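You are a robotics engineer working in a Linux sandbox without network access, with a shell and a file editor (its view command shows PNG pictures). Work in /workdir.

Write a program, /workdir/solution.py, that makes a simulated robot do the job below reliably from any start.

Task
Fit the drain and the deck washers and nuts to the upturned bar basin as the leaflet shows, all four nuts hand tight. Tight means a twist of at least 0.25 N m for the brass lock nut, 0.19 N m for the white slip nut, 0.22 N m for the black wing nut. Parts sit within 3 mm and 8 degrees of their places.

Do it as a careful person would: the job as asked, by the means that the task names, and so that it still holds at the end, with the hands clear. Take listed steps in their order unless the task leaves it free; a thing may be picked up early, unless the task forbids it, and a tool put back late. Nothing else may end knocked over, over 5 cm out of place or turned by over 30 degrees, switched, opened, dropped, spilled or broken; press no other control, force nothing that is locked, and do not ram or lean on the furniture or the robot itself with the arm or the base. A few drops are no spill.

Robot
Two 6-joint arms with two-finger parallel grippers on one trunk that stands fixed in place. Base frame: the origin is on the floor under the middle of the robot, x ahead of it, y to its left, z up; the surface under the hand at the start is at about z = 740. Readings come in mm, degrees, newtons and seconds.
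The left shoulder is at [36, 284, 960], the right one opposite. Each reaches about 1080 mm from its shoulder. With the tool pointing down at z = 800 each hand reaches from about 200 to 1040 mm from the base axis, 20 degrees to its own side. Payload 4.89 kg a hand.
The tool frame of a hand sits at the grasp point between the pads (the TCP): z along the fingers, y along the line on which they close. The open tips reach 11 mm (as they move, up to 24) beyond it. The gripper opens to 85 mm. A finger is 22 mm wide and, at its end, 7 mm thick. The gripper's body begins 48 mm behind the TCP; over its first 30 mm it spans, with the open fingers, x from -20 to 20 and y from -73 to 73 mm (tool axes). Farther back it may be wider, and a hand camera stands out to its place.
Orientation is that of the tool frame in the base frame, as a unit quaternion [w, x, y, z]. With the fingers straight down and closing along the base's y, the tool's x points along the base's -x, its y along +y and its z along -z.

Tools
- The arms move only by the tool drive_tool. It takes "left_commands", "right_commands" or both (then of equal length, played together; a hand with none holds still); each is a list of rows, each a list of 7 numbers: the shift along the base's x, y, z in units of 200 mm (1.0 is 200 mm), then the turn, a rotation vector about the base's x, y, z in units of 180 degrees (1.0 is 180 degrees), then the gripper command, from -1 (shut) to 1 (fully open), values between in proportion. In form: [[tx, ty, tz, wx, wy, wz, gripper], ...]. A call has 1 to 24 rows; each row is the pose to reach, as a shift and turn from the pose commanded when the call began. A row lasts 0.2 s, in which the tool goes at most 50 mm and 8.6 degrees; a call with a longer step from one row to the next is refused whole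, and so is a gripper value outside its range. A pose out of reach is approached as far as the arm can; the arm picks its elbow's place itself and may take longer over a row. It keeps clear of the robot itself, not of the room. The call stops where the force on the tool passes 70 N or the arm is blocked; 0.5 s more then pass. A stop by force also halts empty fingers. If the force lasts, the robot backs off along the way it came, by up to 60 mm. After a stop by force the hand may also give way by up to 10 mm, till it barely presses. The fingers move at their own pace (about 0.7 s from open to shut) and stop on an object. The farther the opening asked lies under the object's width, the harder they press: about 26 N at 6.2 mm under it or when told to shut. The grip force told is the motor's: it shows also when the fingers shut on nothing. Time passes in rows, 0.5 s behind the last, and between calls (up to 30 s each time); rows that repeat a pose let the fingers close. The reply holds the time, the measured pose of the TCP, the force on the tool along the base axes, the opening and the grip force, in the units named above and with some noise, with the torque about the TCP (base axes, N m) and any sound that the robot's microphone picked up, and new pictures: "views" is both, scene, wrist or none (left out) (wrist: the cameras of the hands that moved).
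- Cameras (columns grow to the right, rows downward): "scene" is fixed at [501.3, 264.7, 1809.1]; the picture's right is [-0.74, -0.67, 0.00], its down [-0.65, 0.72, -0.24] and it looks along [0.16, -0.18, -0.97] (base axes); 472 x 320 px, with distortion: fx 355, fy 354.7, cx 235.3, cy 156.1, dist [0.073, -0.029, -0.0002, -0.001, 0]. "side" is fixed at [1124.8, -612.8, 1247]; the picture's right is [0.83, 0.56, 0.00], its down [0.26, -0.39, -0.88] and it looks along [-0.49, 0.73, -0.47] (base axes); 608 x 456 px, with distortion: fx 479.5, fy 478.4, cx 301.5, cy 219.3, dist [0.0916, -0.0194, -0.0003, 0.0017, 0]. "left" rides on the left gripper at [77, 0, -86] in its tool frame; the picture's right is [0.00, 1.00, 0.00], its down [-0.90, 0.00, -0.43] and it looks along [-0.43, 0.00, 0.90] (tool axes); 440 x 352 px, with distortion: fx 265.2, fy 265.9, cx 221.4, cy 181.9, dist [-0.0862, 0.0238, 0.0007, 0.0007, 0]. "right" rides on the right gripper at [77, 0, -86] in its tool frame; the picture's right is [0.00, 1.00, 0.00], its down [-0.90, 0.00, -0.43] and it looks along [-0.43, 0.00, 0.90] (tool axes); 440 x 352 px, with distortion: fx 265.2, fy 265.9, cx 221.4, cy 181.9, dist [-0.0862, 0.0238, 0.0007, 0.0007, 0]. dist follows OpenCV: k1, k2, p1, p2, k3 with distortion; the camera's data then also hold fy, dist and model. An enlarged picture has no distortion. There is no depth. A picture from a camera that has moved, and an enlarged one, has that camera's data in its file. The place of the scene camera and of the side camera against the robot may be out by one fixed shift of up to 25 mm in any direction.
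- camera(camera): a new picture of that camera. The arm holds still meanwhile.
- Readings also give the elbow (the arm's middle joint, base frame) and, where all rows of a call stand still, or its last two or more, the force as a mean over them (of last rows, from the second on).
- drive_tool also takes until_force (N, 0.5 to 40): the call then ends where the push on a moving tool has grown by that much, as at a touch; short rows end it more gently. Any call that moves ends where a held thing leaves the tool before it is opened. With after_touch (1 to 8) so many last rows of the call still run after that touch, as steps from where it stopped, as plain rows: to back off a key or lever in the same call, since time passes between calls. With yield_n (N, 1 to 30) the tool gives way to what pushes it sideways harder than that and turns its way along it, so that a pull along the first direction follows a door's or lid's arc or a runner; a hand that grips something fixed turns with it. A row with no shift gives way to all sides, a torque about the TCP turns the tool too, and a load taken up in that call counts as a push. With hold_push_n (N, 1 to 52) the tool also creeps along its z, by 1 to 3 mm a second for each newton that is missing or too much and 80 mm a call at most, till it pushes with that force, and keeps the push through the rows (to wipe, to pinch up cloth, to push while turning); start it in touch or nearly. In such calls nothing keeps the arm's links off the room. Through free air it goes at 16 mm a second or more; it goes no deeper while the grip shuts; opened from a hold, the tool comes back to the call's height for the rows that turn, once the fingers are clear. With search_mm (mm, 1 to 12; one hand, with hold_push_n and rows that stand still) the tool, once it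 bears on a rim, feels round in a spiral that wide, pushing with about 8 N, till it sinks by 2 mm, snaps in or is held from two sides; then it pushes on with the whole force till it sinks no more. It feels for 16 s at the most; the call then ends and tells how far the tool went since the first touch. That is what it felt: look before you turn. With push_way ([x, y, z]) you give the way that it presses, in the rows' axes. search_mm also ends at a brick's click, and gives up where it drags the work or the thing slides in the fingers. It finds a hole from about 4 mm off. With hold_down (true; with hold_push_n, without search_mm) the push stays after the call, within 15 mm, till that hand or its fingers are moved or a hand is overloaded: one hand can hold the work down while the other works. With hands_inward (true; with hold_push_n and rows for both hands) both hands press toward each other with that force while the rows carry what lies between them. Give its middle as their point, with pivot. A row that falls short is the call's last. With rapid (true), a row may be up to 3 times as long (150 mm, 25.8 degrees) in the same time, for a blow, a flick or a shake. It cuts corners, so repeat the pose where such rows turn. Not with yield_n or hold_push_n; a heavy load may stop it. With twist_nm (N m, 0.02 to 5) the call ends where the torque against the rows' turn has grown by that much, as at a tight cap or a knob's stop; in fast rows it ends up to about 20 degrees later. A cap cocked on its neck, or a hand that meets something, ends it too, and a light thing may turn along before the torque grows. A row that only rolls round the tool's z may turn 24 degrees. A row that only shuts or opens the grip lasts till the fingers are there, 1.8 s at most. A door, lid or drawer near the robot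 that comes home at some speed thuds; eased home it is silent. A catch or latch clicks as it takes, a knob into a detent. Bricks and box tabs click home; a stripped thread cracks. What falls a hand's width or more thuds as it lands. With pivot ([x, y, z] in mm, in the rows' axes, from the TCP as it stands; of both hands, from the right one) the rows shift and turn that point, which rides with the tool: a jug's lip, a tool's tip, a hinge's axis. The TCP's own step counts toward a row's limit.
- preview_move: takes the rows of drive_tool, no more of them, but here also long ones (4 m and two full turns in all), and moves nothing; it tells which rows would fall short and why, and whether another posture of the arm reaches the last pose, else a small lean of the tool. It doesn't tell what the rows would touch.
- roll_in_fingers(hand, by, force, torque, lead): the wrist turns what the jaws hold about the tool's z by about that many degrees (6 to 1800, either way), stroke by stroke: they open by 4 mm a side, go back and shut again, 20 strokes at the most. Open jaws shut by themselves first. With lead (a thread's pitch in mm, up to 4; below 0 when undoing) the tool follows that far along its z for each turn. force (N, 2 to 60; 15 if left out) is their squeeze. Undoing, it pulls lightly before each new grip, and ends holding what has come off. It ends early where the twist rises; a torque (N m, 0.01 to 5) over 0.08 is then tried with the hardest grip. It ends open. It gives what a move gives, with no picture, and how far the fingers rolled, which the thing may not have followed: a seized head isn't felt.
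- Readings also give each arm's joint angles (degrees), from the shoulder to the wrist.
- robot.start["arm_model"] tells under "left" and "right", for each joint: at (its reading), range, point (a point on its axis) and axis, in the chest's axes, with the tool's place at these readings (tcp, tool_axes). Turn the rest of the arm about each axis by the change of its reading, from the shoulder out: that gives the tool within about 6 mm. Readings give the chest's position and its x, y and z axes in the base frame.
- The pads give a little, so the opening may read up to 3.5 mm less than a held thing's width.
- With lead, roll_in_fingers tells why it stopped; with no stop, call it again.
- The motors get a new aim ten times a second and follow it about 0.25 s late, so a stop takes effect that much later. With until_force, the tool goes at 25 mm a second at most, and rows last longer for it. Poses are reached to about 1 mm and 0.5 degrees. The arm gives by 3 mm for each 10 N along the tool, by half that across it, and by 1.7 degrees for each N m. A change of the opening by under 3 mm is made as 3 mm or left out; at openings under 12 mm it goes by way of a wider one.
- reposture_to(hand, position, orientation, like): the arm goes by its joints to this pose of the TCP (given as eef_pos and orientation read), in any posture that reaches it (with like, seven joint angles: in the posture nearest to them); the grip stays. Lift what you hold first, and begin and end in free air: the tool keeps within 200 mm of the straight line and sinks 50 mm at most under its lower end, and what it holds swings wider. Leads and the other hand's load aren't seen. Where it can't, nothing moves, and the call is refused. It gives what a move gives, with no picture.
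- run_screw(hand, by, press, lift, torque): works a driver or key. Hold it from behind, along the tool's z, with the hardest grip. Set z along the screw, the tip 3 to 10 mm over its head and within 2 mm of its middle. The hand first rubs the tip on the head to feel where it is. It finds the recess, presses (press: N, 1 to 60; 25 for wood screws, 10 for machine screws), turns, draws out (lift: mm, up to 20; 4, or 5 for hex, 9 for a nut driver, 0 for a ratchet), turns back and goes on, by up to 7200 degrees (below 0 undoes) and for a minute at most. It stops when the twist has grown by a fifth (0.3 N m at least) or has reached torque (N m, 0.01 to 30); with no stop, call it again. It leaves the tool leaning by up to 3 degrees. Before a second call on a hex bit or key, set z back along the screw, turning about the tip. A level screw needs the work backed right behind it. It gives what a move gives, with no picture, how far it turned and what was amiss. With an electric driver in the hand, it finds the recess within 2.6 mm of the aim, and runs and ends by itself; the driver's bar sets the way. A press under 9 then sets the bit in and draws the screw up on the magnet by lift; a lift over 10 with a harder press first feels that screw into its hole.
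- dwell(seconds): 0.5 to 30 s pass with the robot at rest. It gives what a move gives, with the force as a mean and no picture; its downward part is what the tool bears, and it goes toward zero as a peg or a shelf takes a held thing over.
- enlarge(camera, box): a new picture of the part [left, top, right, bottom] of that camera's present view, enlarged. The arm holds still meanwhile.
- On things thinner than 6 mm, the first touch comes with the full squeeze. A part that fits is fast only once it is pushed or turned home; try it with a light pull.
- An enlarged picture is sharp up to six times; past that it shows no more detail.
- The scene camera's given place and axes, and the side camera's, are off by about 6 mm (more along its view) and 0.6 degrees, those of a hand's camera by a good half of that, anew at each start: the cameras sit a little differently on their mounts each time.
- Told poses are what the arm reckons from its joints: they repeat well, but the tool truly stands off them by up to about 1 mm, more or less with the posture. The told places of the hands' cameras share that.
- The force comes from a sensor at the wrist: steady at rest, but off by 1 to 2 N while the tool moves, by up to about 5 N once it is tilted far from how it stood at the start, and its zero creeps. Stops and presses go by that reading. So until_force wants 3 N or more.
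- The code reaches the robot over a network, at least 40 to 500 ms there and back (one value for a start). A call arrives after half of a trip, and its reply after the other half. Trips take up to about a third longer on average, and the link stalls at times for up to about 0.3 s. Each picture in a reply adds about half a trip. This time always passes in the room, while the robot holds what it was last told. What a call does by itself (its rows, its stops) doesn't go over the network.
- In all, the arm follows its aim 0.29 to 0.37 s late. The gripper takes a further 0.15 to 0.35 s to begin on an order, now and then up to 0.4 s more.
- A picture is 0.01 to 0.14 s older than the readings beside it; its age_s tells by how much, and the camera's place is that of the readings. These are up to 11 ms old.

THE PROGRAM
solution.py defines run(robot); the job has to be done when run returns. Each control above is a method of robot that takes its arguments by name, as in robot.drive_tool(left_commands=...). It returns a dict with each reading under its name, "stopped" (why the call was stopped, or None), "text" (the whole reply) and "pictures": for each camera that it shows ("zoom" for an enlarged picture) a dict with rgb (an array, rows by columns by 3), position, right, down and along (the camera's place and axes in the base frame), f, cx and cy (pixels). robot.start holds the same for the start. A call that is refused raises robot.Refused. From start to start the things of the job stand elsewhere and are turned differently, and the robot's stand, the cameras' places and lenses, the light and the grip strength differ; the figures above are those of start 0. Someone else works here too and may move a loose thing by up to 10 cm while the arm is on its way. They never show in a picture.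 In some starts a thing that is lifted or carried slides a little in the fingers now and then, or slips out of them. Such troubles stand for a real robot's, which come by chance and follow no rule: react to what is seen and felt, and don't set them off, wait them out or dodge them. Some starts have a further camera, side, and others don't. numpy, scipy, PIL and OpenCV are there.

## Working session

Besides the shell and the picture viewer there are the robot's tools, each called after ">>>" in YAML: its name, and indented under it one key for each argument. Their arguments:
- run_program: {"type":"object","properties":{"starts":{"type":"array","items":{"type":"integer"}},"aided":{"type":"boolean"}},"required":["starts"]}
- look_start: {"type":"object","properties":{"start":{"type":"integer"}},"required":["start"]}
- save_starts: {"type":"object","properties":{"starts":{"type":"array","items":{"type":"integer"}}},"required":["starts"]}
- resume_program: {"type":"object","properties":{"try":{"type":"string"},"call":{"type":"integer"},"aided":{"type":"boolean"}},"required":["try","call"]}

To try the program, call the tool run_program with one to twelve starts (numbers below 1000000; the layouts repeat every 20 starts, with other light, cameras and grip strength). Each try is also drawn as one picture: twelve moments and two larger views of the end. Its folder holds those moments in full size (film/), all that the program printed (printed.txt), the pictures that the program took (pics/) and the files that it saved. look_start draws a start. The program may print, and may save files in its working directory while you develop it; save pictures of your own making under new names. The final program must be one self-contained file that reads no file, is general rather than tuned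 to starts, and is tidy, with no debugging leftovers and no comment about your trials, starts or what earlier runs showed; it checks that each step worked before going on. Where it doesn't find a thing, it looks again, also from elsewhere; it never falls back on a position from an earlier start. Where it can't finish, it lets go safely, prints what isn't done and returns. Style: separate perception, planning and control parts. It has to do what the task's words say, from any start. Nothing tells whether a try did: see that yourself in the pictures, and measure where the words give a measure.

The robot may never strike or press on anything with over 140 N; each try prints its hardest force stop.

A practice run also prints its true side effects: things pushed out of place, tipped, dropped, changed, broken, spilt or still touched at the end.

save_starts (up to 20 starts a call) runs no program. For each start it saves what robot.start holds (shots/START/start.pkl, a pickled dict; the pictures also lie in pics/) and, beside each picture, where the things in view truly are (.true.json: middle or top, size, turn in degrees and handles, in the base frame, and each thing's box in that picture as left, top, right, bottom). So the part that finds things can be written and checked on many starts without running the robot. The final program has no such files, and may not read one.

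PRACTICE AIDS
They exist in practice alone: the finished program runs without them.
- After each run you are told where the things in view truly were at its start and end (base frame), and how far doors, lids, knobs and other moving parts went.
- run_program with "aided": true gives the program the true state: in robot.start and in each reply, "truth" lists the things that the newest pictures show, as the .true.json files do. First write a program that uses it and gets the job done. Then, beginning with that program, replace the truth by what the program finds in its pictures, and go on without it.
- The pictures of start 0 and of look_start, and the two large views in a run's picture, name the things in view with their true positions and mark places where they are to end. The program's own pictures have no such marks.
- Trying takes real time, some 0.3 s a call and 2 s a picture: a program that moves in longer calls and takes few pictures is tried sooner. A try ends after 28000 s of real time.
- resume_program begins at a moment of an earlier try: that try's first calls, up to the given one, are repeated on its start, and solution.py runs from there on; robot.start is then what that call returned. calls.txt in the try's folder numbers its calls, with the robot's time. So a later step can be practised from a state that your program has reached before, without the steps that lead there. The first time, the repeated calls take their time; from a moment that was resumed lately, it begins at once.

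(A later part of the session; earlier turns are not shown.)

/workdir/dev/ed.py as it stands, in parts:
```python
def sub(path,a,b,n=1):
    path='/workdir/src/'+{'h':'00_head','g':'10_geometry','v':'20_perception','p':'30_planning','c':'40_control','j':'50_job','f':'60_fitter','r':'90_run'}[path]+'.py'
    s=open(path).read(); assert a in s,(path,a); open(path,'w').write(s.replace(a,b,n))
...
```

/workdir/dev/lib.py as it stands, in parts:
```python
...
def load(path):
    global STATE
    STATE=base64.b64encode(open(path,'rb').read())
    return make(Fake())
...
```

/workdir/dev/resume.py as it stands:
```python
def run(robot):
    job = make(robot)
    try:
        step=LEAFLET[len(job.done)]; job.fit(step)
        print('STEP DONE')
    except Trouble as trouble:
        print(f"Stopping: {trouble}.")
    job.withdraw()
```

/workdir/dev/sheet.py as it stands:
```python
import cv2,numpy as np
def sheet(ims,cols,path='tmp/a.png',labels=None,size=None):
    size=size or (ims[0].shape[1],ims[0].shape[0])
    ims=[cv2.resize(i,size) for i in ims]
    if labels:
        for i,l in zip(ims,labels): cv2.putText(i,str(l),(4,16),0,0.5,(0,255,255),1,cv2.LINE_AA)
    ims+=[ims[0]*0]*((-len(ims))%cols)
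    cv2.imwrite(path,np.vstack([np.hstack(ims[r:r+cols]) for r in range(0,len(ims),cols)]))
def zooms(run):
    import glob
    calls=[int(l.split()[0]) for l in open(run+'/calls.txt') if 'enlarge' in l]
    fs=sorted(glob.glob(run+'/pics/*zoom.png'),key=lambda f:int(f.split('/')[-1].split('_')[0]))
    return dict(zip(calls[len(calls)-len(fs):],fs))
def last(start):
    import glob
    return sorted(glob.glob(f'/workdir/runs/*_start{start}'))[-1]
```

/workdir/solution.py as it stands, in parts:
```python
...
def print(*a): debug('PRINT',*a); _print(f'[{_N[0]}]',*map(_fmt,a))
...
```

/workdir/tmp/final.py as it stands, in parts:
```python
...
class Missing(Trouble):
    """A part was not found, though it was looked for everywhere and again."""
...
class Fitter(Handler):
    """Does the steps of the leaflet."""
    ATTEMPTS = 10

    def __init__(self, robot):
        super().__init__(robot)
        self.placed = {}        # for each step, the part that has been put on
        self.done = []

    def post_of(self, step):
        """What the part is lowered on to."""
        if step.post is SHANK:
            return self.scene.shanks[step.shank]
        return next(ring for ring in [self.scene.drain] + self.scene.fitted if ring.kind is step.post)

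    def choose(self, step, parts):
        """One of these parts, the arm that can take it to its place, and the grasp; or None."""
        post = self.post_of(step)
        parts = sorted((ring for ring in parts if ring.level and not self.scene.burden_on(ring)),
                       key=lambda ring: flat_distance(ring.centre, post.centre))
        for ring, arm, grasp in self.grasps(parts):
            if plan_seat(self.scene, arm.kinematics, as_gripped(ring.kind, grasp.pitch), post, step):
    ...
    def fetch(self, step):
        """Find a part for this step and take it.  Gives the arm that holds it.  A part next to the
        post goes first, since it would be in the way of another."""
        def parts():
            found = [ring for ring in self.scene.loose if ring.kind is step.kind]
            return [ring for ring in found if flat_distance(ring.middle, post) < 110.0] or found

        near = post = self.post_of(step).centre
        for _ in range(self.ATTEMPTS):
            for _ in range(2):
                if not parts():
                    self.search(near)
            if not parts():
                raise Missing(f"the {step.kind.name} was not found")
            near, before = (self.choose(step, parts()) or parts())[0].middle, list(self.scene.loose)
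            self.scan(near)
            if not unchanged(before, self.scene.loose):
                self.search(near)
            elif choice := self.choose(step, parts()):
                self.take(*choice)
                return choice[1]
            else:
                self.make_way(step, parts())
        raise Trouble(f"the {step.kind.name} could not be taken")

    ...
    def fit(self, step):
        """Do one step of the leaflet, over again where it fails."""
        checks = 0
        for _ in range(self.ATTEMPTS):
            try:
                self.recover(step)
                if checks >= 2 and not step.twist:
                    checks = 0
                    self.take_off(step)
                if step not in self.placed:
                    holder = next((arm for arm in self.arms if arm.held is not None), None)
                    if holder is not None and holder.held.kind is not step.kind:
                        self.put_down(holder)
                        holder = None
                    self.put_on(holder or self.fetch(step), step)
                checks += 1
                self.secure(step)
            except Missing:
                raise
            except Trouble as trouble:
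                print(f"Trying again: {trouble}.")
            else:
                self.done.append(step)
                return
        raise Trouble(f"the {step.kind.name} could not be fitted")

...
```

```bash
cd /workdir; cat src/40_control.py src/50_job.py
```

```text
# ======================================================================================
# Control
# ======================================================================================

class Trouble(Exception):
    """A step did not go as planned; the message says how."""


class Shortfall(Trouble):
    """A move ended early though nothing was in its way."""


class Missing(Trouble):
    """A part was not found, though it was looked for everywhere and again."""


class Arm:
    """One arm, with its gripper and its camera."""
    MAX_ROWS = 24
    PARTED = "left the tool"

    def __init__(self, robot, side):
        self.robot, self.side = robot, side
        self.kinematics = Kinematics(robot.start, side)
        self.correction = np.zeros(6)       # of the camera on its mount
        self.held = None                    # a Ring in the tool frame
        self.lost_at = None                 # where a held part left the fingers
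        self.bumped_at = None               # where the hand met something that should not have been there
        self._read(robot.start)
        self.aim = self.pose                # the commanded pose
        self.asked_gap = min(FULL_GAP, self.gap)
        self.lens = robot.start["pictures"][side]
        self.mount = self.pose.inverse().then(told_pose(self.lens))

    def _read(self, reply):
        def reading(name):
            return np.array(reply[f"{self.side}_{name}"], float)

        self.reply = reply
        self.pose = Pose(reading("eef_pos"), Rotation.from_quat(np.roll(reading("orientation"), -1)).as_matrix())
        self.force, self.torque = reading("wrist_force"), reading("torque")
        self.gap = float(reading("finger_gap"))

    def drive(self, poses, gap=None, **options):
        """One call through these poses.  Gives why it was stopped, or None."""
        self.asked_gap = self.asked_gap if gap is None else float(np.clip(gap, 0.0, FULL_GAP))
        rows = [[*((pose.p - self.aim.p) / 200.0), *(rotvec_of(pose.R @ self.aim.R.T) / 180.0),
                 2 * self.asked_gap / FULL_GAP - 1] for pose in poses]
        try:
            self._read(self.robot.drive_tool(**{f"{self.side}_commands": np.array(rows).tolist()}, **options))
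        except self.robot.Refused as refusal:
            raise Trouble(f"a move of the {self.side} arm was refused: {refusal}") from refusal
        stopped = self.reply["stopped"]
        self.aim = self.pose if stopped or "hold_push_n" in options else poses[-1]
        if self.held is not None and self.PARTED in (stopped or ""):
            self.rest(1.0)
        self.check_grip()
        return stopped

    def grips(self, kind):
        """Whether the fingers stand as they do on a part of this kind."""
        return kind.width - 4.5 < self.gap < (kind.width if kind.offset else 2 * kind.radius) + 3.0

    def check_grip(self):
        if self.held is not None and self.gap < self.asked_gap + 2.0:
            lost, self.held = self.holding(), None
            self.lost_at = lost.centre
            raise Trouble(f"the {lost.kind.name} slipped out of the {self.side} hand")

    def follow(self, poses, **options):
        for first in range(0, len(poses), self.MAX_ROWS):
            stopped = self.drive(poses[first:first + self.MAX_ROWS], **options)
            if stopped:
                return stopped
        return None

    def move(self, goal, step=40.0):
        """Straight to goal through free air."""
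        try:
            self.move_through(line(self.aim, goal, step))
        except Shortfall:
            self.move_through(line(self.aim, goal, step))

    def move_through(self, poses):
        stopped = self.follow(poses)
        if stopped and self.PARTED not in stopped:
            self.bumped_at = self.pose.p
            raise Trouble(f"the {self.side} arm was stopped: {stopped}")
        error = self.pose.p - self.aim.p
        twist = rotvec_of(self.pose.R @ self.aim.R.T)
        if stopped or np.linalg.norm(error) > 5.0 or np.linalg.norm(twist) > 2.5:
            self.aim = self.pose
            raise Shortfall(f"the {self.side} arm fell short of its pose")
        self.aim = Pose(self.aim.p + 0.25 * error, rotation(0.25 * twist) @ self.aim.R)

    def feel(self, goal, force=4.0, step=1.5):
        """Slowly toward goal until something is touched.  Gives whether it was."""
        return self.follow(line(self.aim, goal, step), until_force=force) is not None

    def creep(self, goal):
        """Slowly to goal through air that should be free; back again if it is not."""
        start = self.aim
        if self.feel(goal, 6.0, 30.0):
            self.bumped_at = self.pose.p
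            self.move(start, 15.0)
            raise Trouble(f"the {self.side} hand met something on its way")

    def push_down(self, force, rows=8, **options):
        self.drive([self.aim] * rows, hold_push_n=force, push_way=[0.0, 0.0, -1.0], **options)

    def ease_off(self, height):
        """Rise from what the hand presses on.  The commanded pose is known again once it is free."""
        self.drive(line(self.aim, self.aim.shifted(height * UP), 10.0))
        self.aim = self.pose

    def set_gap(self, gap):
        self.drive([self.aim], gap)

    def rest(self, seconds=0.5):
        """Stand still, so that force and torque are read as means."""
        self._read(self.robot.dwell(seconds=seconds))

    def twist_about(self, point):
        """The torque at rest about the vertical through a point."""
        self.rest()
        return float(self.torque[2] + np.cross(self.pose.p - point, self.force)[2] / 1000.0)

    def snap(self, box):
        reply = self.robot.enlarge(camera=self.side, box=[int(round(edge)) for edge in box])
        view = View(reply["pictures"]["zoom"], self.correction)
        self.pose = view.told.then(self.mount.inverse())
        return view

    def look_at(self, point, half_size):
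        """An enlarged picture that shows this much round a point."""
        local = self.pose.to_local(point) - CAMERA_ON_TOOL
        ahead = max(20.0, local @ [-0.43, 0.0, 0.903])
        ray = np.array([local[1], local @ [-0.903, 0.0, -0.43]]) / ahead
        bend = 1 + self.lens["dist"][0] * min(1.0, ray @ ray)
        middle = [self.lens["cx"], self.lens["cy"]] + self.lens["f"] * ray * bend
        limit = np.array(self.lens["rgb"].shape[1::-1]) / 2
        half = limit * np.clip(self.lens["f"] * half_size / ahead / limit[1], 1 / 6, 1.0)
        middle = np.clip(middle, half, 2 * limit - half)
        return self.snap(np.r_[middle - half, middle + half])

    def points(self):
        """The skin of the hand and of what it holds, in the tool frame."""
        hand = hand_points(round(self.gap))
        return hand if self.held is None else np.vstack([hand, ring_points(self.held)])

    def holding(self):
        """The held ring in the base frame."""
        return Ring(self.held.kind, self.pose.to_base(self.held.centre), self.pose.R @ self.held.axis)


# ======================================================================================
# The job
# ======================================================================================

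PART_COUNTS = Counter(step.kind for step in LEAFLET)
WIDE_BOX = (96, 30, 346, 230)                   # the part of a hand's picture that its fingers leave free
WIDE_AIM = np.array([-26.0, 0.0, 311.0])        # where the middle of that part looks, in the tool frame
PATCHES = [(x, y) for y, xs in ((170, (590, 860)), (470, (860, 590)), (-470, (590, 860)), (-170, (860, 590)))
           for x in xs]
MORE_PATCHES = [(x, y) for y, xs in ((0, (720, 520, 930)), (320, (930, 720, 520)), (600, (560, 780)),
                                     (-320, (520, 720, 930)), (-600, (780, 560))) for x in xs]


class Workbench:
    """The two arms and what they know of the table: moving about and looking."""

    def __init__(self, robot):
        self.arms = [Arm(robot, side) for side in ("left", "right")]
        self.scene = Scene()
        self.table = TableMap(self.scene.floor)
        self.posts = []         # sightings of the drain and the shanks, until the basin is known
        self.glances = {}       # the first wide picture of each point that was scanned
        self.uncorrected = []   # an arm, a view and a ring each, seen before that arm was calibrated

    def travel(self, arm, goal):
        """Take an arm to goal, round whatever stands in the way.  The other arm makes room first."""
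        for other in self.arms:
            if other is not arm:
                self.park(other)
        self._route(arm, goal)

    def _route(self, arm, goal):
        try:
            self._follow_route(arm, goal)
        except Shortfall:
            self._follow_route(arm, goal)

    def _follow_route(self, arm, goal):
        route = plan_route(self.scene, arm.kinematics, arm.aim, goal, arm.points())
        if route is None:
            raise Trouble(f"the {arm.side} arm has no free way")
        poses, last = [], arm.aim
        for corner, laps in route[:2]:
            if laps or not last.near(corner):
                poses += line(last, corner, laps=laps) + [corner]
            last = corner
        if poses:
            arm.move_through(poses[:-1])
        if not last.near(goal):
            arm.creep(goal)

    def park(self, arm):
        place = np.array([430.0, np.copysign(430.0, arm.kinematics.base[1]), self.scene.floor + 350.0])
        if np.linalg.norm(arm.aim.p - place) > 10.0:
            self._route(arm, Pose(place, tool_axes(0.0)))

    def arms_by_nearness(self, point):
        return sorted(self.arms, key=lambda arm: flat_distance(arm.kinematics.base, point))

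    def wide_look(self, point, height=10.0):
        """A wide picture of the table round a point, and the arm that took it; or None."""
        target = np.r_[point[:2], self.scene.floor + height]
        arms = sorted(self.arms_by_nearness(target), key=lambda arm: arm.held is not None)
        for arm, pitch, yaw in product(arms, (0.0, 8.0, 16.0, 24.0, 32.0), (0.0, 25.0, -25.0)):
            pose = hand_at(target, tool_axes(yaw, pitch), WIDE_AIM)
            if arm.kinematics.reaches([pose]) and self.scene.clearance([pose], arm.points()) > 22.0:
                self.travel(arm, pose)
                if arm.held is None and arm.asked_gap < FULL_GAP:
                    arm.set_gap(FULL_GAP)
                return arm, arm.snap(WIDE_BOX)
        return None

    def scan(self, point, height=10.0):
        """Look over the table round a point, and bring the scene up to date with what is there."""
        look = self.wide_look(point, height)
        if look is None:
            return
        arm, view = look
        scene = self.scene
        self.table.enter(view)
        kinds = [kind for kind in PART_COUNTS if self.unfitted(kind)] + ([] if scene.drain else [DRAIN, SHANK])
        spots = [spot for spot in find_parts(view, scene.floor, kinds)
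                 if all(ring_distance(other, spot[0].centre[None])[0] > 8.0 for other in scene.fitted)]
        for known in scene.loose + self.posts:
            again = [spot for spot in spots for ring in spot
                     if ring.kind is known.kind and flat_distance(ring.centre, known.centre) < 9.0]
            if again and known.level and known.support > 0.6:
                spots.remove(again[0])
            elif known in scene.loose and not known.toppled and view.shows(view.outline(known)[0], 6.0).all() \
                    and sees(scene, arm.pose, known):
                scene.loose.remove(known)
                spots += [] if again else [[known]]
        for spot in spots:
            self.confirm(arm, spot)
        earlier = self.glances.setdefault(tuple(point[:2]), view)
        if earlier is not view and np.linalg.norm(earlier.told.p - view.told.p) < 15.0:
            earlier.correct(arm.correction)
            self.inspect_changes(earlier, view)

    def confirm(self, arm, guesses):
        """Tell from a closer picture which of these rings is at a spot, and enter it in the scene.
        Where it does not plainly lie level, its whole outline decides."""
        view = arm.look_at(guesses[0].centre, guesses[0].kind.radius + 24.0)
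        rings = [measure_ring(view, guess, 10.0, 4.0, 15.0 if len(guess.kind.edges) > 1 else 0.01) for guess in guesses]
        rings = [ring for ring in filter(None, rings) if ring.support > (0.7 if ring.kind is TAILPIECE else 0.55)]
        if not any(ring.support > 0.8 and self.scene.usual_level(ring) for ring in rings):
            place = self.scene.ground(guesses[0].middle) + 4.0 * UP
            whole = [find_resting(view, guess.kind, place, 18.0) for guess in guesses if guess.kind in PART_COUNTS]
            whole = [ring for ring in filter(None, whole) if ring.support > 0.62]
            rings = whole + [ring for ring in rings if not (ring.kind.flange and ring.kind in [w.kind for w in whole])]
        debug("confirm", [(guess.kind.name, guess.support) for guess in guesses], [(ring.kind.name, ring.centre, ring.tilt, ring.support) for ring in rings])
        self.enter(arm, view, rings)

    def enter(self, arm, view, rings):
        """Enter in the scene the clearest of the rings that a thing in this view may be.  Gives it, or None."""
        rings = [ring for ring in rings if ring.kind not in PART_COUNTS or self.scene.may_hold(ring)]
        if not rings:
            return None
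        ring = max(rings, key=lambda r: r.support)
        things = self.scene.loose if ring.kind in PART_COUNTS else self.posts
        things[:] = [other for other in things
                     if other.kind is not ring.kind or flat_distance(other.middle, ring.middle) > 25.0] + [ring]
        if ring.kind.wings and not ring.toppled:
            ring.wings = wing_heading(view, ring)[0]
        if arm.correction.any():
            self.settle(view, ring)
        else:
            self.uncorrected.append((arm, view, ring))
            if ring.kind.rail and all(flat_distance(other.centre, ring.centre) > 20.0 for other, _ in self.scene.rails):
                self.scene.rails.append((ring, rail_heading(view, ring)))
        return ring

    def settle(self, view, ring):
        """Lay a ring flat at its usual level, along its line of sight, if it was seen near that."""
        level = self.scene.usual_level(ring)
        if level is not None:
            ring.centre, ring.axis = view.on_level([view.project(ring.centre)], level)[0], UP

    def inspect_changes(self, before, after):
        """While a part is missing, look at what has newly turned up between two wide pictures."""
        known = [after.project(ring.middle) for ring in self.scene.loose + self.scene.fitted]
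        pixels = new_spots(before, after, self.scene.floor + 10.0) if self.missing() else []
        for pixel in [pixel for pixel in pixels if all(np.linalg.norm(pixel - other) > 18.0 for other in known)][:3]:
            if self.missing():
                self.inspect(self.scene.ground_seen(after, pixel), self.missing(), by_size(150.0, 50.0))

    def inspect(self, place, kinds, yaws, span=35.0):
        """Look straight down on a place, from two sides if need be, for a part of these kinds,
        however it may lie.  Gives it, or None."""
        mark = Ring(SHANK, place + 20.0 * UP)
        looks = ((arm, pose) for arm in self.arms_by_nearness(place) for pose in
                 looking_poses(self.scene, arm.kinematics, mark, arm.points(), yaws, [(55.0, 0.0, 150.0)]))
        for arm, pose in islice(looks, 2):
            self.travel(arm, pose)
            view = arm.look_at(mark.centre, span - 5.0 + max(max(kind.radius, kind.height / 2) for kind in kinds))
            debug("inspect", place, arm.side)
            rings = filter(None, [find_resting(view, kind, place + 2.0 * UP, span) for kind in kinds])
            if ring := self.enter(arm, view, list(rings)):
                return ring
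        return None

    def unfitted(self, kind):
        return PART_COUNTS[kind] - sum(ring.kind is kind for ring in self.scene.fitted)

    def missing(self):
        known = self.scene.loose + [arm.held for arm in self.arms if arm.held is not None]
        return [kind for kind in PART_COUNTS if sum(ring.kind is kind for ring in known) < self.unfitted(kind)]

    def search(self, near):
        """Look for the parts that are missing, first round the given point and then everywhere.
        One that fell near a post may lean against that."""
        def nearest(points):
            return sorted(points, key=lambda point: flat_distance(point, near))

        for post in [self.scene.drain] + self.scene.shanks:
            if self.missing() and flat_distance(post.centre, near) < 100.0:
                self.inspect(self.scene.ground(post.centre), self.missing(), by_size(150.0, 50.0), 52.0)
        around = [near[:2] + 100.0 * direction(yaw)[:2] for yaw in (90.0, 0.0, -90.0, 180.0)]
        patches = nearest(PATCHES)
        for point in nearest(self.glances)[:3] + patches[:3] + around + patches[3:] + nearest(MORE_PATCHES):
            if not self.missing():
                return
            self.scan(point)

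    def place_basin(self):
        """Take a drain and two shanks that stand as they do on the basin, if such were seen."""
        drains, shanks = ([ring for ring in self.posts if ring.kind is kind] for kind in (DRAIN, SHANK))
        for drain, pair in product(drains, combinations(shanks, 2)):
            sides = [flat_distance(a.centre, b.centre) for a, b in combinations((drain, *pair), 2)]
            if np.allclose(sides, [np.hypot(SHANK_U, SHANK_V)] * 2 + [2 * SHANK_V], rtol=0.0, atol=15.0):
                self.scene.drain, self.scene.shanks, self.posts = drain, list(pair), []
                return

    def place_leaflet(self):
        """The leaflet is the broad thing that covers the table behind the basin."""
        cells = self.table.cells.reshape(-1, 3)
        ahead, aside = (cells - self.scene.drain.centre)[:, :2].T
        behind = (self.scene.distances(cells) > 20.0) & (ahead > 100.0) & (np.abs(aside) < 380.0)
        patch = self.table.covered_patch(behind.reshape(self.table.seen.shape))
        if patch is not None:
            front = patch[patch[:, 0] < patch[:, 0].min() + 90.0]
            self.scene.leaflet = (front[:, 0].min(), front[:, 1].min(), front[:, 1].max())

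    def find_basin(self):
        """Look round each post that was seen for those that were not, and then everywhere."""
        def looks():
            for post in sorted(self.posts, key=lambda ring: -ring.support)[:3]:
                for kind, yaw in product((SHANK,) if post.kind is DRAIN else (DRAIN, SHANK), (90.0, 180.0, -90.0, 0.0)):
                    yield post.centre + 130.0 * direction(yaw), kind.height

        for point, height in chain(looks(), product(MORE_PATCHES, [SHANK.height]), looks()):
            if self.scene.drain:
                return
            self.scan(point, height)
            self.place_basin()
        if not self.scene.drain:
            raise Trouble("the basin was not found")

    def survey(self):
        """Find the basin, the leaflet and all the parts."""
        for patch in PATCHES:
            self.scan(patch)
            self.place_basin()
        self.find_basin()
        self.place_leaflet()
        self.scene.loose = [ring for ring in self.scene.loose if self.scene.may_hold(ring)]
        for patch in MORE_PATCHES:
            if self.missing():
                self.scan(patch)

    def calibrate(self, arm):
        """Find how the hand's camera sits on its mount, from several views of one ring."""
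        def merit(ring):
            return ring.support - abs(flat_distance(ring.centre, arm.kinematics.base) - 600.0) / 1000.0

        rings = [ring for ring in self.scene.loose if ring.kind in (DECK_WASHER, SLIP_NUT, RED_RING, GASKET, WING_NUT)
                 and ring.level] + [self.scene.drain]
        for leeway, guess in product((0.0, 30.0, 90.0), sorted(rings, key=merit, reverse=True)):
            poses = calibration_poses(self.scene, arm.kinematics, guess, arm.points(), leeway)
            if poses is None:
                continue
            views, found = [], []
            for pose in poses:
                self.travel(arm, pose)
                view = arm.look_at(guess.centre, guess.kind.edges[0] + 14.0)
                ring = measure_ring(view, Ring(guess.kind, guess.centre), 16.0, 20.0)
                if ring is None:
                    break
                views.append(view)
                found.append(ring)
            else:
                correction, centre, miss = calibrate_camera(views, found, self.scene.floor + guess.kind.lying_height)
                debug("calibrated", arm.side, guess.kind.name, correction, centre, miss)
                if miss < 1.3:
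                    self.apply_correction(arm, correction)
                    return
        raise Trouble(f"the {arm.side} camera could not be calibrated")

    def apply_correction(self, arm, correction):
        """Correct a camera, and with it the places of the things that it has seen so far."""
        arm.correction = correction
        for _, view, ring in (entry for entry in self.uncorrected if entry[0] is arm):
            local = view.camera.to_local(ring.centre)
            view.correct(correction)
            ring.centre = view.camera.to_base(local)
            self.settle(view, ring)

    def close_stations(self, ring, arms):
        """Go to up to three poses from which one of these arms sees a ring from close by.  Gives that arm at each."""
        turns = by_size(150.0, 50.0)
        looks = ((arm, pose) for arm in arms for pose in looking_poses(
            self.scene, arm.kinematics, ring, arm.points(), [wrap(arm.aim.yaw + turn) for turn in turns]))
        for arm, pose in islice(looks, 3):
            self.travel(arm, pose)
            yield arm

    def close_look(self, ring, arms, level_doubt, tilt_doubt, any_tint=False):
        """The ring as one of these arms sees it from close by, or None."""
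        for arm in self.close_stations(ring, arms):
            view = arm.look_at(ring.centre, ring.kind.edges[0] + 14.0)
            seen = measure_ring(view, ring, 12.0, level_doubt, tilt_doubt, any_tint)
            if seen is not None and seen.support > 0.5:
                if ring.kind.wings:
                    seen.wings = wing_heading(view, seen)[0]
                return seen
        return None

    def refind_basin(self):
        """Look where the basin stands now, and move there what is known of it."""
        scene = self.scene
        caps = [scene.cap_of(post) for post in [scene.drain] + scene.shanks]
        sightings = []
        for cap in caps:
            look = self.wide_look(cap.centre, min(150.0, cap.centre[2] - scene.floor))
            rings = find_rings(look[1], Ring(cap.kind, cap.centre), 130.0, 3, 2.0, 0.01) if look else []
            sightings.append([ring.centre for ring in rings])
        move = match_layout([cap.centre for cap in caps], sightings)
        debug("basin", move and (move.p, move.yaw), sightings)
        if move is None:
            raise Trouble("the basin was not found again")
        if any(flat_distance(move.to_base(cap.centre), cap.centre) > 4.0 for cap in caps):
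            for ring in [scene.drain] + scene.shanks + scene.fitted:
                ring.centre = move.to_base(ring.centre)
```

```bash
cd /workdir; grep -c "could not be taken" runs/04[1-5]*/printed.txt | grep -v ":0"; for d in runs/041*; do echo $d $(tail -n 1 $d/calls.txt | cut -c1-80); done; for d in runs/045*; do echo $d $(tail -n 1 $d/calls.txt | cut -c1-80); done; cat runs/045_start603/printed.txt | grep -v "^ " | tail -n 30 | cut -c1-200
```

```text
runs/042_start508/printed.txt:1
runs/042_start511/printed.txt:9
runs/041_start1000 747 1567.8 s drive_tool
runs/041_start1001 707 1675.9 s drive_tool
runs/041_start1002 697 1565.6 s drive_tool
runs/041_start1003 826 1587.2 s drive_tool
runs/041_start1004 872 1713.6 s drive_tool
runs/041_start1005 704 1437.1 s drive_tool
runs/041_start1006 705 1516.9 s drive_tool
runs/041_start1007 859 1532.0 s drive_tool
runs/041_start1008 912 1863.3 s drive_tool
runs/041_start1009 798 1639.6 s drive_tool
runs/041_start1010 671 1623.7 s drive_tool
runs/041_start1011 702 1412.5 s drive_tool
runs/045_start603 636 1677.0 s drive_tool
runs/045_start609 635 1748.1 s drive_tool
runs/045_start612 610 1535.2 s drive_tool
runs/045_start613 611 1531.6 s drive_tool
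runs/045_start616 758 1906.2 s drive_tool
runs/045_start619 4782 12178.4 s enlarge
[636] 7:++ 9:++ 6:+ 0:+ 2:+ 5:+ 4:- 8:+
```

```bash
cd /workdir/dev; grep -n "Missing" ../src/*.py *.py | grep -v final_041 | cut -c1-150; python3 - <<'E'
from ed import *
sub('c','''class Missing(Trouble):
    """A part was not found, though it was looked for everywhere and again."""''','''class Hopeless(Trouble):
    """A step is given up, since trying again would not help."""''')
sub('f','raise Missing(','raise Hopeless(')
sub('f','except Missing:','except Hopeless:')
sub('f','''    ATTEMPTS = 10

    def __init__(self, robot):
        super().__init__(robot)
        self.placed = {}        # for each step, the part that has been put on
        self.done = []
''','''    ATTEMPTS = 10
    PATIENCE = 2000.0           # seconds for one step

    def __init__(self, robot):
        super().__init__(robot)
        self.placed = {}        # for each step, the part that has been put on
        self.done = []
        self.deadline = np.inf

    def now(self):
        return max(arm.reply["time_s"] for arm in self.arms)
''')
sub('f','''        for _ in range(self.ATTEMPTS):
            for _ in range(2):
                if not parts():''','''        for _ in range(self.ATTEMPTS):
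            if self.now() > self.deadline:
                raise Hopeless(f"the {step.kind.name} could not be taken in good time")
            for _ in range(2):
                if not parts():''')
sub('f','''        checks = 0
        for _ in range(self.ATTEMPTS):
            try:''','''        checks, self.deadline = 0, self.now() + self.PATIENCE
        for _ in range(self.ATTEMPTS):
            try:''')
E
sed -i 's/Missing/Hopeless/g' drop2.py drop.py full.py lean.py resume.py 2>/dev/null; python3 final.py; python3 - <<'E'
import pickle,glob
f=sorted(glob.glob('/workdir/shots/*/start.pkl'))[0]
s=pickle.load(open(f,'rb')); print([k for k in s.keys()], s['time_s'])
E
cp -r ../src ../src_046; cp ../solution.py final_046.py
```

```text
../src/40_control.py:14:class Missing(Trouble):
../src/60_fitter.py:186:                raise Missing(f"the {step.kind.name} was not found")
../src/60_fitter.py:459:            except Missing:
undefined set()
2229 lines; long: []
['stopped', 'text', 'time_s', 'left_eef_pos', 'left_orientation', 'left_wrist_force', 'left_torque', 'left_finger_gap', 'left_grasp_force', 'left_joint angles', 'left_elbow', 'right_eef_pos', 'right_orientation', 'right_wrist_force', 'right_torque', 'right_finger_gap', 'right_grasp_force', 'right_joint angles', 'right_elbow', 'chest position', 'chest axes', 'pictures', 'arm_model'] 0.0
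```

>>> run_program:
  starts: [1012,1013,1014,1015,1016,1017,1018,1019,1020,1021,1022,1023]
  aided: false

```text
start 1012: the program ran to its end; ended at 1339 s after 691 calls; force stops 0; side effects: none; picture: runs/046_start1012/film.png
truly, at the start (base frame, mm): upturned bar basin middle [705.0, 137.0, 822.0], turned -90.0 degrees; black drain gasket middle [600.0, 410.0, 754.0], turned -90.0 degrees; red friction ring middle [752.0, 413.0, 753.0], turned -93.0 degrees; white tailpiece washer middle [554.0, 398.0, 752.0], turned -69.0 degrees; chrome tailpiece middle [624.0, -250.0, 790.0], turned 48.0 degrees; steel deck washer middle [609.0, -84.0, 753.0], turned -89.0 degrees; steel deck washer middle [676.0, -80.0, 753.0], turned -90.0 degrees; brass lock nut middle [692.0, 496.0, 746.0], turned -14.0 degrees; white slip nut middle [883.0, -261.0, 748.0], turned 67.0 degrees; black wing nut middle [501.0, 490.0, 758.0], turned -28.0 degrees; black wing nut middle [842.0, -85.0, 758.0], turned 86.0 degrees
truly, at the end (base frame, mm): upturned bar basin middle [704.0, 137.0, 822.0], turned -90.0 degrees; black drain gasket middle [747.0, 136.0, 870.0], turned -90.0 degrees; red friction ring middle [747.0, 136.0, 873.0], turned -94.0 degrees; white tailpiece washer middle [746.0, 137.0, 907.0], turned -107.0 degrees; chrome tailpiece middle [746.0, 137.0, 955.0], turned 49.0 degrees; steel deck washer middle [579.0, 211.0, 749.0], turned -48.0 degrees; steel deck washer middle [581.0, 61.0, 749.0], turned -50.0 degrees; brass lock nut middle [746.0, 137.0, 880.0], turned -20.0 degrees; white slip nut middle [746.0, 137.0, 903.0], turned -34.0 degrees; black wing nut middle [579.0, 211.0, 768.0], turned -16.0 degrees; black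 wing nut middle [580.0, 61.0, 768.0], turned 28.0 degrees
All parts are fitted and the four nuts are tight.

start 1013: the program ran to its end; ended at 1508 s after 691 calls; force stops 0; side effects: none; picture: runs/046_start1013/film.png
truly, at the start (base frame, mm): upturned bar basin middle [653.0, 95.0, 822.0], turned -89.0 degrees; black drain gasket middle [600.0, 360.0, 754.0], turned -90.0 degrees; red friction ring middle [712.0, 362.0, 753.0], turned -93.0 degrees; white tailpiece washer middle [751.0, 541.0, 746.0], turned 57.0 degrees; chrome tailpiece middle [630.0, -230.0, 790.0], turned 92.0 degrees; steel deck washer middle [608.0, -130.0, 753.0], turned -90.0 degrees; steel deck washer middle [676.0, -130.0, 753.0], turned -90.0 degrees; brass lock nut middle [526.0, 495.0, 746.0], turned 164.0 degrees; white slip nut middle [802.0, -162.0, 748.0], turned -71.0 degrees; black wing nut middle [885.0, 364.0, 758.0], turned 153.0 degrees; black wing nut middle [732.0, -251.0, 758.0], turned 104.0 degrees
truly, at the end (base frame, mm): upturned bar basin middle [653.0, 96.0, 822.0], turned -89.0 degrees; black drain gasket middle [696.0, 96.0, 870.0], turned -90.0 degrees; red friction ring middle [696.0, 96.0, 873.0], turned -102.0 degrees; white tailpiece washer middle [695.0, 96.0, 907.0], turned 50.0 degrees; chrome tailpiece middle [695.0, 97.0, 955.0], turned 72.0 degrees; steel deck washer middle [526.0, 168.0, 749.0], turned -130.0 degrees; steel deck washer middle [530.0, 18.0, 749.0], turned -50.0 degrees; brass lock nut middle [695.0, 96.0, 880.0], turned 158.0 degrees; white slip nut middle [695.0, 96.0, 903.0], turned -92.0 degrees; black wing nut middle [527.0, 168.0, 768.0], turned 149.0 degrees; black wing nut middle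 [529.0, 18.0, 768.0], turned 163.0 degrees
All parts are fitted and the four nuts are tight.

start 1014: the program ran to its end; ended at 1611 s after 780 calls; force stops 0; side effects: none; picture: runs/046_start1014/film.png
truly, at the start (base frame, mm): upturned bar basin middle [805.0, -59.0, 822.0], turned -96.0 degrees; black drain gasket middle [647.0, 207.0, 754.0], turned -93.0 degrees; red friction ring middle [766.0, 210.0, 753.0], turned -97.0 degrees; white tailpiece washer middle [914.0, 199.0, 746.0], turned -12.0 degrees; chrome tailpiece middle [842.0, -372.0, 790.0], turned -20.0 degrees; steel deck washer middle [655.0, -275.0, 753.0], turned -90.0 degrees; steel deck washer middle [725.0, -277.0, 753.0], turned -90.0 degrees; brass lock nut middle [556.0, 198.0, 746.0], turned -12.0 degrees; white slip nut middle [796.0, -528.0, 748.0], turned -158.0 degrees; black wing nut middle [721.0, 421.0, 758.0], turned -21.0 degrees; black wing nut middle [883.0, -284.0, 758.0], turned -5.0 degrees
truly, at the end (base frame, mm): upturned bar basin middle [805.0, -59.0, 822.0], turned -96.0 degrees; black drain gasket middle [847.0, -64.0, 870.0], turned -105.0 degrees; red friction ring middle [847.0, -64.0, 873.0], turned -120.0 degrees; white tailpiece washer middle [846.0, -64.0, 907.0], turned -53.0 degrees; chrome tailpiece middle [846.0, -64.0, 955.0], turned -16.0 degrees; steel deck washer middle [688.0, 28.0, 749.0], turned -55.0 degrees; steel deck washer middle [673.0, -121.0, 749.0], turned -50.0 degrees; brass lock nut middle [847.0, -63.0, 880.0], turned -79.0 degrees; white slip nut middle [847.0, -63.0, 903.0], turned -158.0 degrees; black wing nut middle [673.0, -121.0, 768.0], turned -9.0 degrees; black wing nut middle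 [688.0, 28.0, 768.0], turned -22.0 degrees
Trying again: the black drain gasket slipped out of the right hand.
Trying again: the white tailpiece washer can't be put on as it was held.
All parts are fitted and the four nuts are tight.

start 1015: the program ran to its end; ended at 1507 s after 668 calls; force stops 0; side effects: none; picture: runs/046_start1015/film.png
truly, at the start (base frame, mm): upturned bar basin middle [680.0, 102.0, 822.0], turned -90.0 degrees; black drain gasket middle [591.0, 362.0, 754.0], turned -86.0 degrees; red friction ring middle [668.0, 361.0, 753.0], turned -89.0 degrees; white tailpiece washer middle [497.0, 315.0, 746.0], turned -117.0 degrees; chrome tailpiece middle [872.0, -107.0, 790.0], turned 51.0 degrees; steel deck washer middle [608.0, -130.0, 753.0], turned -90.0 degrees; steel deck washer middle [676.0, -130.0, 753.0], turned -90.0 degrees; brass lock nut middle [536.0, 567.0, 746.0], turned 86.0 degrees; white slip nut middle [784.0, -266.0, 748.0], turned 15.0 degrees; black wing nut middle [867.0, 372.0, 758.0], turned -66.0 degrees; black wing nut middle [632.0, -268.0, 758.0], turned -119.0 degrees
truly, at the end (base frame, mm): upturned bar basin middle [681.0, 101.0, 822.0], turned -90.0 degrees; black drain gasket middle [723.0, 100.0, 870.0], turned -88.0 degrees; red friction ring middle [723.0, 101.0, 873.0], turned -97.0 degrees; white tailpiece washer middle [723.0, 101.0, 907.0], turned -116.0 degrees; chrome tailpiece middle [723.0, 101.0, 955.0], turned 11.0 degrees; steel deck washer middle [556.0, 26.0, 749.0], turned -130.0 degrees; steel deck washer middle [556.0, 177.0, 749.0], turned -130.0 degrees; brass lock nut middle [723.0, 101.0, 880.0], turned 80.0 degrees; white slip nut middle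 [723.0, 101.0, 903.0], turned -47.0 degrees; black wing nut middle [556.0, 176.0, 768.0], turned -15.0 degrees; black wing nut middle [556.0, 26.0, 768.0], turned 174.0 degrees
All parts are fitted and the four nuts are tight.

start 1016: the program ran to its end; ended at 1540 s after 758 calls; force stops 0; side effects: none; picture: runs/046_start1016/film.png
truly, at the start (base frame, mm): upturned bar basin middle [789.0, 72.0, 822.0], turned 173.0 degrees; black drain gasket middle [650.0, 310.0, 754.0], turned -90.0 degrees; red friction ring middle [740.0, 310.0, 753.0], turned -90.0 degrees; white tailpiece washer middle [819.0, 429.0, 746.0], turned 138.0 degrees; chrome tailpiece middle [613.0, -336.0, 790.0], turned -112.0 degrees; steel deck washer middle [658.0, -180.0, 753.0], turned -90.0 degrees; steel deck washer middle [726.0, -180.0, 753.0], turned -90.0 degrees; brass lock nut middle [980.0, 432.0, 746.0], turned -174.0 degrees; white slip nut middle [876.0, -168.0, 748.0], turned -36.0 degrees; black wing nut middle [729.0, 473.0, 758.0], turned 82.0 degrees; black wing nut middle [825.0, -279.0, 758.0], turned -72.0 degrees
truly, at the end (base frame, mm): upturned bar basin middle [789.0, 72.0, 822.0], turned 173.0 degrees; black drain gasket middle [785.0, 30.0, 870.0], turned -93.0 degrees; red friction ring middle [784.0, 30.0, 873.0], turned -93.0 degrees; white tailpiece washer middle [784.0, 30.0, 907.0], turned 139.0 degrees; chrome tailpiece middle [784.0, 30.0, 955.0], turned -171.0 degrees; steel deck washer middle [732.0, 206.0, 749.0], turned -150.0 degrees; steel deck washer middle [881.0, 187.0, 749.0], turned -150.0 degrees; brass lock nut middle [784.0, 30.0, 880.0], turned 127.0 degrees; white slip nut middle [784.0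, 30.0, 903.0], turned -37.0 degrees; black wing nut middle [880.0, 186.0, 768.0], turned -68.0 degrees; black wing nut middle [731.0, 206.0, 768.0], turned -20.0 degrees
All parts are fitted and the four nuts are tight.

start 1017: the program ran to its end; ended at 1568 s after 716 calls; force stops 0; side effects: none; picture: runs/046_start1017/film.png
truly, at the start (base frame, mm): upturned bar basin middle [674.0, 43.0, 822.0], turned -86.0 degrees; black drain gasket middle [600.0, 310.0, 754.0], turned -90.0 degrees; red friction ring middle [697.0, 311.0, 753.0], turned -90.0 degrees; white tailpiece washer middle [915.0, 390.0, 746.0], turned -11.0 degrees; chrome tailpiece middle [626.0, -345.0, 790.0], turned 55.0 degrees; steel deck washer middle [608.0, -180.0, 753.0], turned -90.0 degrees; steel deck washer middle [676.0, -180.0, 753.0], turned -90.0 degrees; brass lock nut middle [681.0, 508.0, 746.0], turned 78.0 degrees; white slip nut middle [914.0, -246.0, 748.0], turned -147.0 degrees; black wing nut middle [697.0, 431.0, 758.0], turned -52.0 degrees; black wing nut middle [502.0, -186.0, 758.0], turned 139.0 degrees
truly, at the end (base frame, mm): upturned bar basin middle [673.0, 43.0, 822.0], turned -86.0 degrees; black drain gasket middle [715.0, 45.0, 870.0], turned -99.0 degrees; red friction ring middle [715.0, 47.0, 873.0], turned -92.0 degrees; white tailpiece washer middle [716.0, 46.0, 907.0], turned -11.0 degrees; chrome tailpiece middle [715.0, 46.0, 955.0], turned 54.0 degrees; steel deck washer middle [544.0, 110.0, 749.0], turned -130.0 degrees; steel deck washer middle [554.0, -40.0, 749.0], turned -130.0 degrees; brass lock nut middle [715.0, 46.0, 880.0], turned 73.0 degrees; white slip nut middle [715.0, 46.0, 903.0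], turned -146.0 degrees; black wing nut middle [554.0, -41.0, 768.0], turned -9.0 degrees; black wing nut middle [544.0, 109.0, 768.0], turned 168.0 degrees
All parts are fitted and the four nuts are tight.

start 1018: the program ran to its end; ended at 1589 s after 804 calls; force stops 0; side effects: none; picture: runs/046_start1018/film.png
truly, at the start (base frame, mm): upturned bar basin middle [760.0, 123.0, 822.0], turned 170.0 degrees; black drain gasket middle [649.0, 361.0, 754.0], turned -89.0 degrees; red friction ring middle [756.0, 365.0, 753.0], turned -89.0 degrees; white tailpiece washer middle [779.0, 510.0, 746.0], turned -14.0 degrees; chrome tailpiece middle [571.0, -151.0, 790.0], turned 28.0 degrees; steel deck washer middle [658.0, -130.0, 753.0], turned -90.0 degrees; steel deck washer middle [726.0, -130.0, 753.0], turned -90.0 degrees; brass lock nut middle [646.0, 463.0, 746.0], turned -107.0 degrees; white slip nut middle [758.0, -229.0, 748.0], turned 9.0 degrees; black wing nut middle [595.0, 548.0, 758.0], turned 29.0 degrees; black wing nut middle [737.0, -330.0, 758.0], turned -114.0 degrees
truly, at the end (base frame, mm): upturned bar basin middle [760.0, 122.0, 822.0], turned 170.0 degrees; black drain gasket middle [752.0, 80.0, 870.0], turned -87.0 degrees; red friction ring middle [752.0, 81.0, 873.0], turned -89.0 degrees; white tailpiece washer middle [752.0, 81.0, 907.0], turned -15.0 degrees; chrome tailpiece middle [752.0, 81.0, 955.0], turned -32.0 degrees; steel deck washer middle [856.0, 231.0, 749.0], turned -150.0 degrees; steel deck washer middle [709.0, 258.0, 749.0], turned -150.0 degrees; brass lock nut middle [752.0, 81.0, 880.0], turned -112.0 degrees; white slip nut middle [752.0, 81.0, 903.0], turned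 10.0 degrees; black wing nut middle [708.0, 258.0, 768.0], turned -53.0 degrees; black wing nut middle [856.0, 232.0, 768.0], turned 138.0 degrees
All parts are fitted and the four nuts are tight.

start 1019: the program ran to its end; ended at 1410 s after 726 calls; force stops 0; side effects: none; picture: runs/046_start1019/film.png
truly, at the start (base frame, mm): upturned bar basin middle [742.0, 102.0, 822.0], turned -83.0 degrees; black drain gasket middle [650.0, 360.0, 754.0], turned -90.0 degrees; red friction ring middle [740.0, 360.0, 753.0], turned -90.0 degrees; white tailpiece washer middle [746.0, 345.0, 760.0], turned 133.0 degrees; chrome tailpiece middle [805.0, -154.0, 790.0], turned 71.0 degrees; steel deck washer middle [655.0, -126.0, 753.0], turned -94.0 degrees; steel deck washer middle [726.0, -130.0, 753.0], turned -90.0 degrees; brass lock nut middle [714.0, 468.0, 746.0], turned 94.0 degrees; white slip nut middle [882.0, -244.0, 748.0], turned -151.0 degrees; black wing nut middle [866.0, 461.0, 758.0], turned 154.0 degrees; black wing nut middle [560.0, -223.0, 758.0], turned -26.0 degrees
truly, at the end (base frame, mm): upturned bar basin middle [741.0, 102.0, 822.0], turned -83.0 degrees; black drain gasket middle [783.0, 106.0, 870.0], turned -90.0 degrees; red friction ring middle [783.0, 107.0, 873.0], turned -91.0 degrees; white tailpiece washer middle [784.0, 107.0, 907.0], turned 134.0 degrees; chrome tailpiece middle [784.0, 108.0, 955.0], turned 81.0 degrees; steel deck washer middle [608.0, 161.0, 749.0], turned -134.0 degrees; steel deck washer middle [627.0, 13.0, 749.0], turned -130.0 degrees; brass lock nut middle [783.0, 107.0, 880.0], turned 88.0 degrees; white slip nut middle [783.0, 107.0, 903.0], turned 90.0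 degrees; black wing nut middle [626.0, 13.0, 768.0], turned 167.0 degrees; black wing nut middle [608.0, 162.0, 768.0], turned -15.0 degrees
All parts are fitted and the four nuts are tight.

start 1020: the program ran to its end; ended at 1359 s after 613 calls; force stops 0; side effects: barsink wing1 on the floor; picture: runs/046_start1020/film.png
truly, at the start (base frame, mm): upturned bar basin middle [651.0, 76.0, 822.0], turned 91.0 degrees; black drain gasket middle [600.0, 360.0, 754.0], turned -90.0 degrees; red friction ring middle [679.0, 364.0, 753.0], turned -90.0 degrees; white tailpiece washer middle [701.0, 281.0, 746.0], turned 177.0 degrees; chrome tailpiece middle [871.0, 110.0, 790.0], turned 54.0 degrees; steel deck washer middle [608.0, -130.0, 753.0], turned -90.0 degrees; steel deck washer middle [670.0, -132.0, 753.0], turned -86.0 degrees; brass lock nut middle [938.0, 401.0, 746.0], turned 95.0 degrees; white slip nut middle [759.0, -194.0, 748.0], turned -61.0 degrees; black wing nut middle [614.0, 460.0, 758.0], turned 126.0 degrees; black wing nut middle [848.0, -279.0, 758.0], turned -3.0 degrees
truly, at the end (base frame, mm): upturned bar basin middle [651.0, 76.0, 822.0], turned 91.0 degrees; black drain gasket middle [600.0, 360.0, 754.0], turned -90.0 degrees; red friction ring middle [679.0, 364.0, 753.0], turned -90.0 degrees; white tailpiece washer middle [701.0, 281.0, 746.0], turned 177.0 degrees; chrome tailpiece middle [871.0, 110.0, 790.0], turned 54.0 degrees; steel deck washer middle [777.0, 3.0, 749.0], turned 66.0 degrees; steel deck washer middle [775.0, 153.0, 749.0], turned 54.0 degrees; brass lock nut middle [938.0, 401.0, 746.0], turned 95.0 degrees; white slip nut middle [759.0, -194.0, 748.0], turned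 -61.0 degrees; black wing nut middle [775.0, 153.0, 768.0], turned 36.0 degrees; black wing nut middle [475.0, -590.0, 17.0], turned -88.0 degrees
Trying again: the black wing nut is not where it was.
Trying again: the black wing nut slipped out of the right hand.
Stopping: the black wing nut was not found.
Not done: black wing nut, black drain gasket, red friction ring, brass lock nut, white tailpiece washer, chrome tailpiece, white slip nut.

start 1021: the program ran to its end; ended at 1578 s after 682 calls; force stops 0; side effects: none; picture: runs/046_start1021/film.png
truly, at the start (base frame, mm): upturned bar basin middle [730.0, 91.0, 822.0], turned -94.0 degrees; black drain gasket middle [600.0, 360.0, 754.0], turned -90.0 degrees; red friction ring middle [698.0, 357.0, 753.0], turned -88.0 degrees; white tailpiece washer middle [518.0, 303.0, 746.0], turned 131.0 degrees; chrome tailpiece middle [610.0, -204.0, 790.0], turned 140.0 degrees; steel deck washer middle [608.0, -130.0, 753.0], turned -90.0 degrees; steel deck washer middle [676.0, -130.0, 753.0], turned -90.0 degrees; brass lock nut middle [779.0, 513.0, 746.0], turned 179.0 degrees; white slip nut middle [633.0, -337.0, 748.0], turned -139.0 degrees; black wing nut middle [620.0, 506.0, 758.0], turned 54.0 degrees; black wing nut middle [748.0, -233.0, 758.0], turned -131.0 degrees
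truly, at the end (base frame, mm): upturned bar basin middle [730.0, 91.0, 822.0], turned -94.0 degrees; black drain gasket middle [771.0, 86.0, 870.0], turned -91.0 degrees; red friction ring middle [772.0, 88.0, 873.0], turned -91.0 degrees; white tailpiece washer middle [771.0, 88.0, 907.0], turned 132.0 degrees; chrome tailpiece middle [771.0, 88.0, 955.0], turned 144.0 degrees; steel deck washer middle [599.0, 26.0, 749.0], turned -71.0 degrees; steel deck washer middle [611.0, 175.0, 749.0], turned -50.0 degrees; brass lock nut middle [771.0, 88.0, 880.0], turned 173.0 degrees; white slip nut middle [771.0, 88.0, 903.0], turned -166.0 degrees; black wing nut middle [611.0, 175.0, 768.0], turned -72.0 degrees; black wing nut middle [599.0, 25.0, 768.0], turned 168.0 degrees
All parts are fitted and the four nuts are tight.

start 1022: the program ran to its end; ended at 1465 s after 714 calls; force stops 0; side effects: none; picture: runs/046_start1022/film.png
truly, at the start (base frame, mm): upturned bar basin middle [811.0, -79.0, 822.0], turned -91.0 degrees; black drain gasket middle [650.0, 210.0, 754.0], turned -90.0 degrees; red friction ring middle [749.0, 206.0, 753.0], turned -93.0 degrees; white tailpiece washer middle [781.0, 159.0, 746.0], turned -63.0 degrees; chrome tailpiece middle [850.0, -309.0, 790.0], turned -1.0 degrees; steel deck washer middle [658.0, -280.0, 753.0], turned -90.0 degrees; steel deck washer middle [726.0, -280.0, 753.0], turned -90.0 degrees; brass lock nut middle [651.0, 392.0, 746.0], turned 81.0 degrees; white slip nut middle [650.0, -390.0, 748.0], turned -28.0 degrees; black wing nut middle [578.0, 170.0, 758.0], turned 94.0 degrees; black wing nut middle [920.0, -422.0, 758.0], turned -33.0 degrees
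truly, at the end (base frame, mm): upturned bar basin middle [812.0, -80.0, 822.0], turned -91.0 degrees; black drain gasket middle [855.0, -79.0, 870.0], turned -112.0 degrees; red friction ring middle [854.0, -80.0, 873.0], turned -83.0 degrees; white tailpiece washer middle [853.0, -80.0, 907.0], turned -124.0 degrees; chrome tailpiece middle [854.0, -80.0, 955.0], turned -2.0 degrees; steel deck washer middle [688.0, -3.0, 749.0], turned -50.0 degrees; steel deck washer middle [686.0, -153.0, 749.0], turned -62.0 degrees; brass lock nut middle [854.0, -80.0, 880.0], turned -167.0 degrees; white slip nut middle [854.0, -80.0, 903.0], turned -29.0 degrees; black wing nut middle [688.0, -3.0, 768.0], turned 145.0 degrees; black wing nut middle [686.0, -153.0, 768.0], turned -6.0 degrees
Trying again: the fingers missed the black wing nut.
All parts are fitted and the four nuts are tight.

start 1023: the program ran to its end; ended at 1757 s after 788 calls; force stops 0; side effects: none; picture: runs/046_start1023/film.png
truly, at the start (base frame, mm): upturned bar basin middle [718.0, 96.0, 822.0], turned 98.0 degrees; black drain gasket middle [600.0, 360.0, 754.0], turned -90.0 degrees; red friction ring middle [690.0, 360.0, 753.0], turned -90.0 degrees; white tailpiece washer middle [707.0, 479.0, 754.0], turned -107.0 degrees; chrome tailpiece middle [645.0, -322.0, 790.0], turned -93.0 degrees; steel deck washer middle [608.0, -130.0, 753.0], turned -90.0 degrees; steel deck washer middle [676.0, -130.0, 753.0], turned -90.0 degrees; brass lock nut middle [738.0, 498.0, 746.0], turned 69.0 degrees; white slip nut middle [723.0, -210.0, 748.0], turned -66.0 degrees; black wing nut middle [856.0, 352.0, 758.0], turned 167.0 degrees; black wing nut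 middle [897.0, -234.0, 758.0], turned 120.0 degrees
truly, at the end (base frame, mm): upturned bar basin middle [717.0, 95.0, 822.0], turned 98.0 degrees; black drain gasket middle [675.0, 89.0, 870.0], turned -90.0 degrees; red friction ring middle [676.0, 90.0, 873.0], turned -92.0 degrees; white tailpiece washer middle [676.0, 89.0, 907.0], turned -112.0 degrees; chrome tailpiece middle [676.0, 89.0, 955.0], turned -92.0 degrees; steel deck washer middle [852.0, 38.0, 749.0], turned -30.0 degrees; steel deck washer middle [831.0, 187.0, 749.0], turned -131.0 degrees; brass lock nut middle [676.0, 89.0, 880.0], turned 62.0 degrees; white slip nut middle [676.0, 89.0, 903.0], turned -66.0 degrees; black wing nut middle [831.0, 187.0, 768.0], turned 121.0 degrees; black wing nut middle [852.0, 38.0, 768.0], turned -93.0 degrees
All parts are fitted and the four nuts are tight.
```

```bash
cd /workdir; cmp solution.py dev/final_046.py && echo same; ls runs/046_start1020; cat runs/046_start1020/printed.txt; sed -n 1,5p runs/046_start1020/calls.txt; wc -l runs/046_start1020/calls.txt; cat dev/pics.py; cat dev/lg.sh
```

```text
same
calls.txt
film
film.png
pics
printed.txt
solution.py
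Trying again: the black wing nut is not where it was.
Trying again: the black wing nut slipped out of the right hand.
Stopping: the black wing nut was not found.
Not done: black wing nut, black drain gasket, red friction ring, brass lock nut, white tailpiece washer, chrome tailpiece, white slip nut.
1 2.0 s drive_tool
2 3.6 s drive_tool
3 3.7 s enlarge
4 6.3 s enlarge
5 7.1 s enlarge
613 runs/046_start1020/calls.txt
import sys
from sheet import *
# usage: pics.py START:call,call ... [COLS]
items=[];cols=4
for a in sys.argv[1:]:
    if ':' not in a: cols=int(a); continue
    s,cs=a.split(':'); run=last(s) if '_' not in s else '/workdir/runs/'+s; z=zooms(run)
    for c in cs.split(','):
        if '-' in c: lo,hi=map(int,c.split('-')); items+=[(f'{s} {k}',z[k]) for k in z if lo<=k<=hi]
        else: k=max(k for k in z if k<=int(c)); items.append((f'{s} {k}',z[k]))
cols=min(cols,len(items)); w=min(440,1584//cols)
sheet([cv2.imread(f) for _,f in items],cols,path='/workdir/tmp/a.png',labels=[l for l,_ in items],size=(w,w*4//5))
#!/bin/bash
# usage: lg.sh RUN FROM TO
awk -v a=$2 -v b=$3 '{n=substr($1,2)+0} n>=a&&n<=b' /workdir/runs/$1/log.txt | grep -v "twist\|free\|STATE\|resting\|confirm.*) ()" | sed 's/np.float64//g; s/ F \[.*gap/ gap/; s/stopped in row.*asked.*//' | cut -c1-${4:-170}
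```

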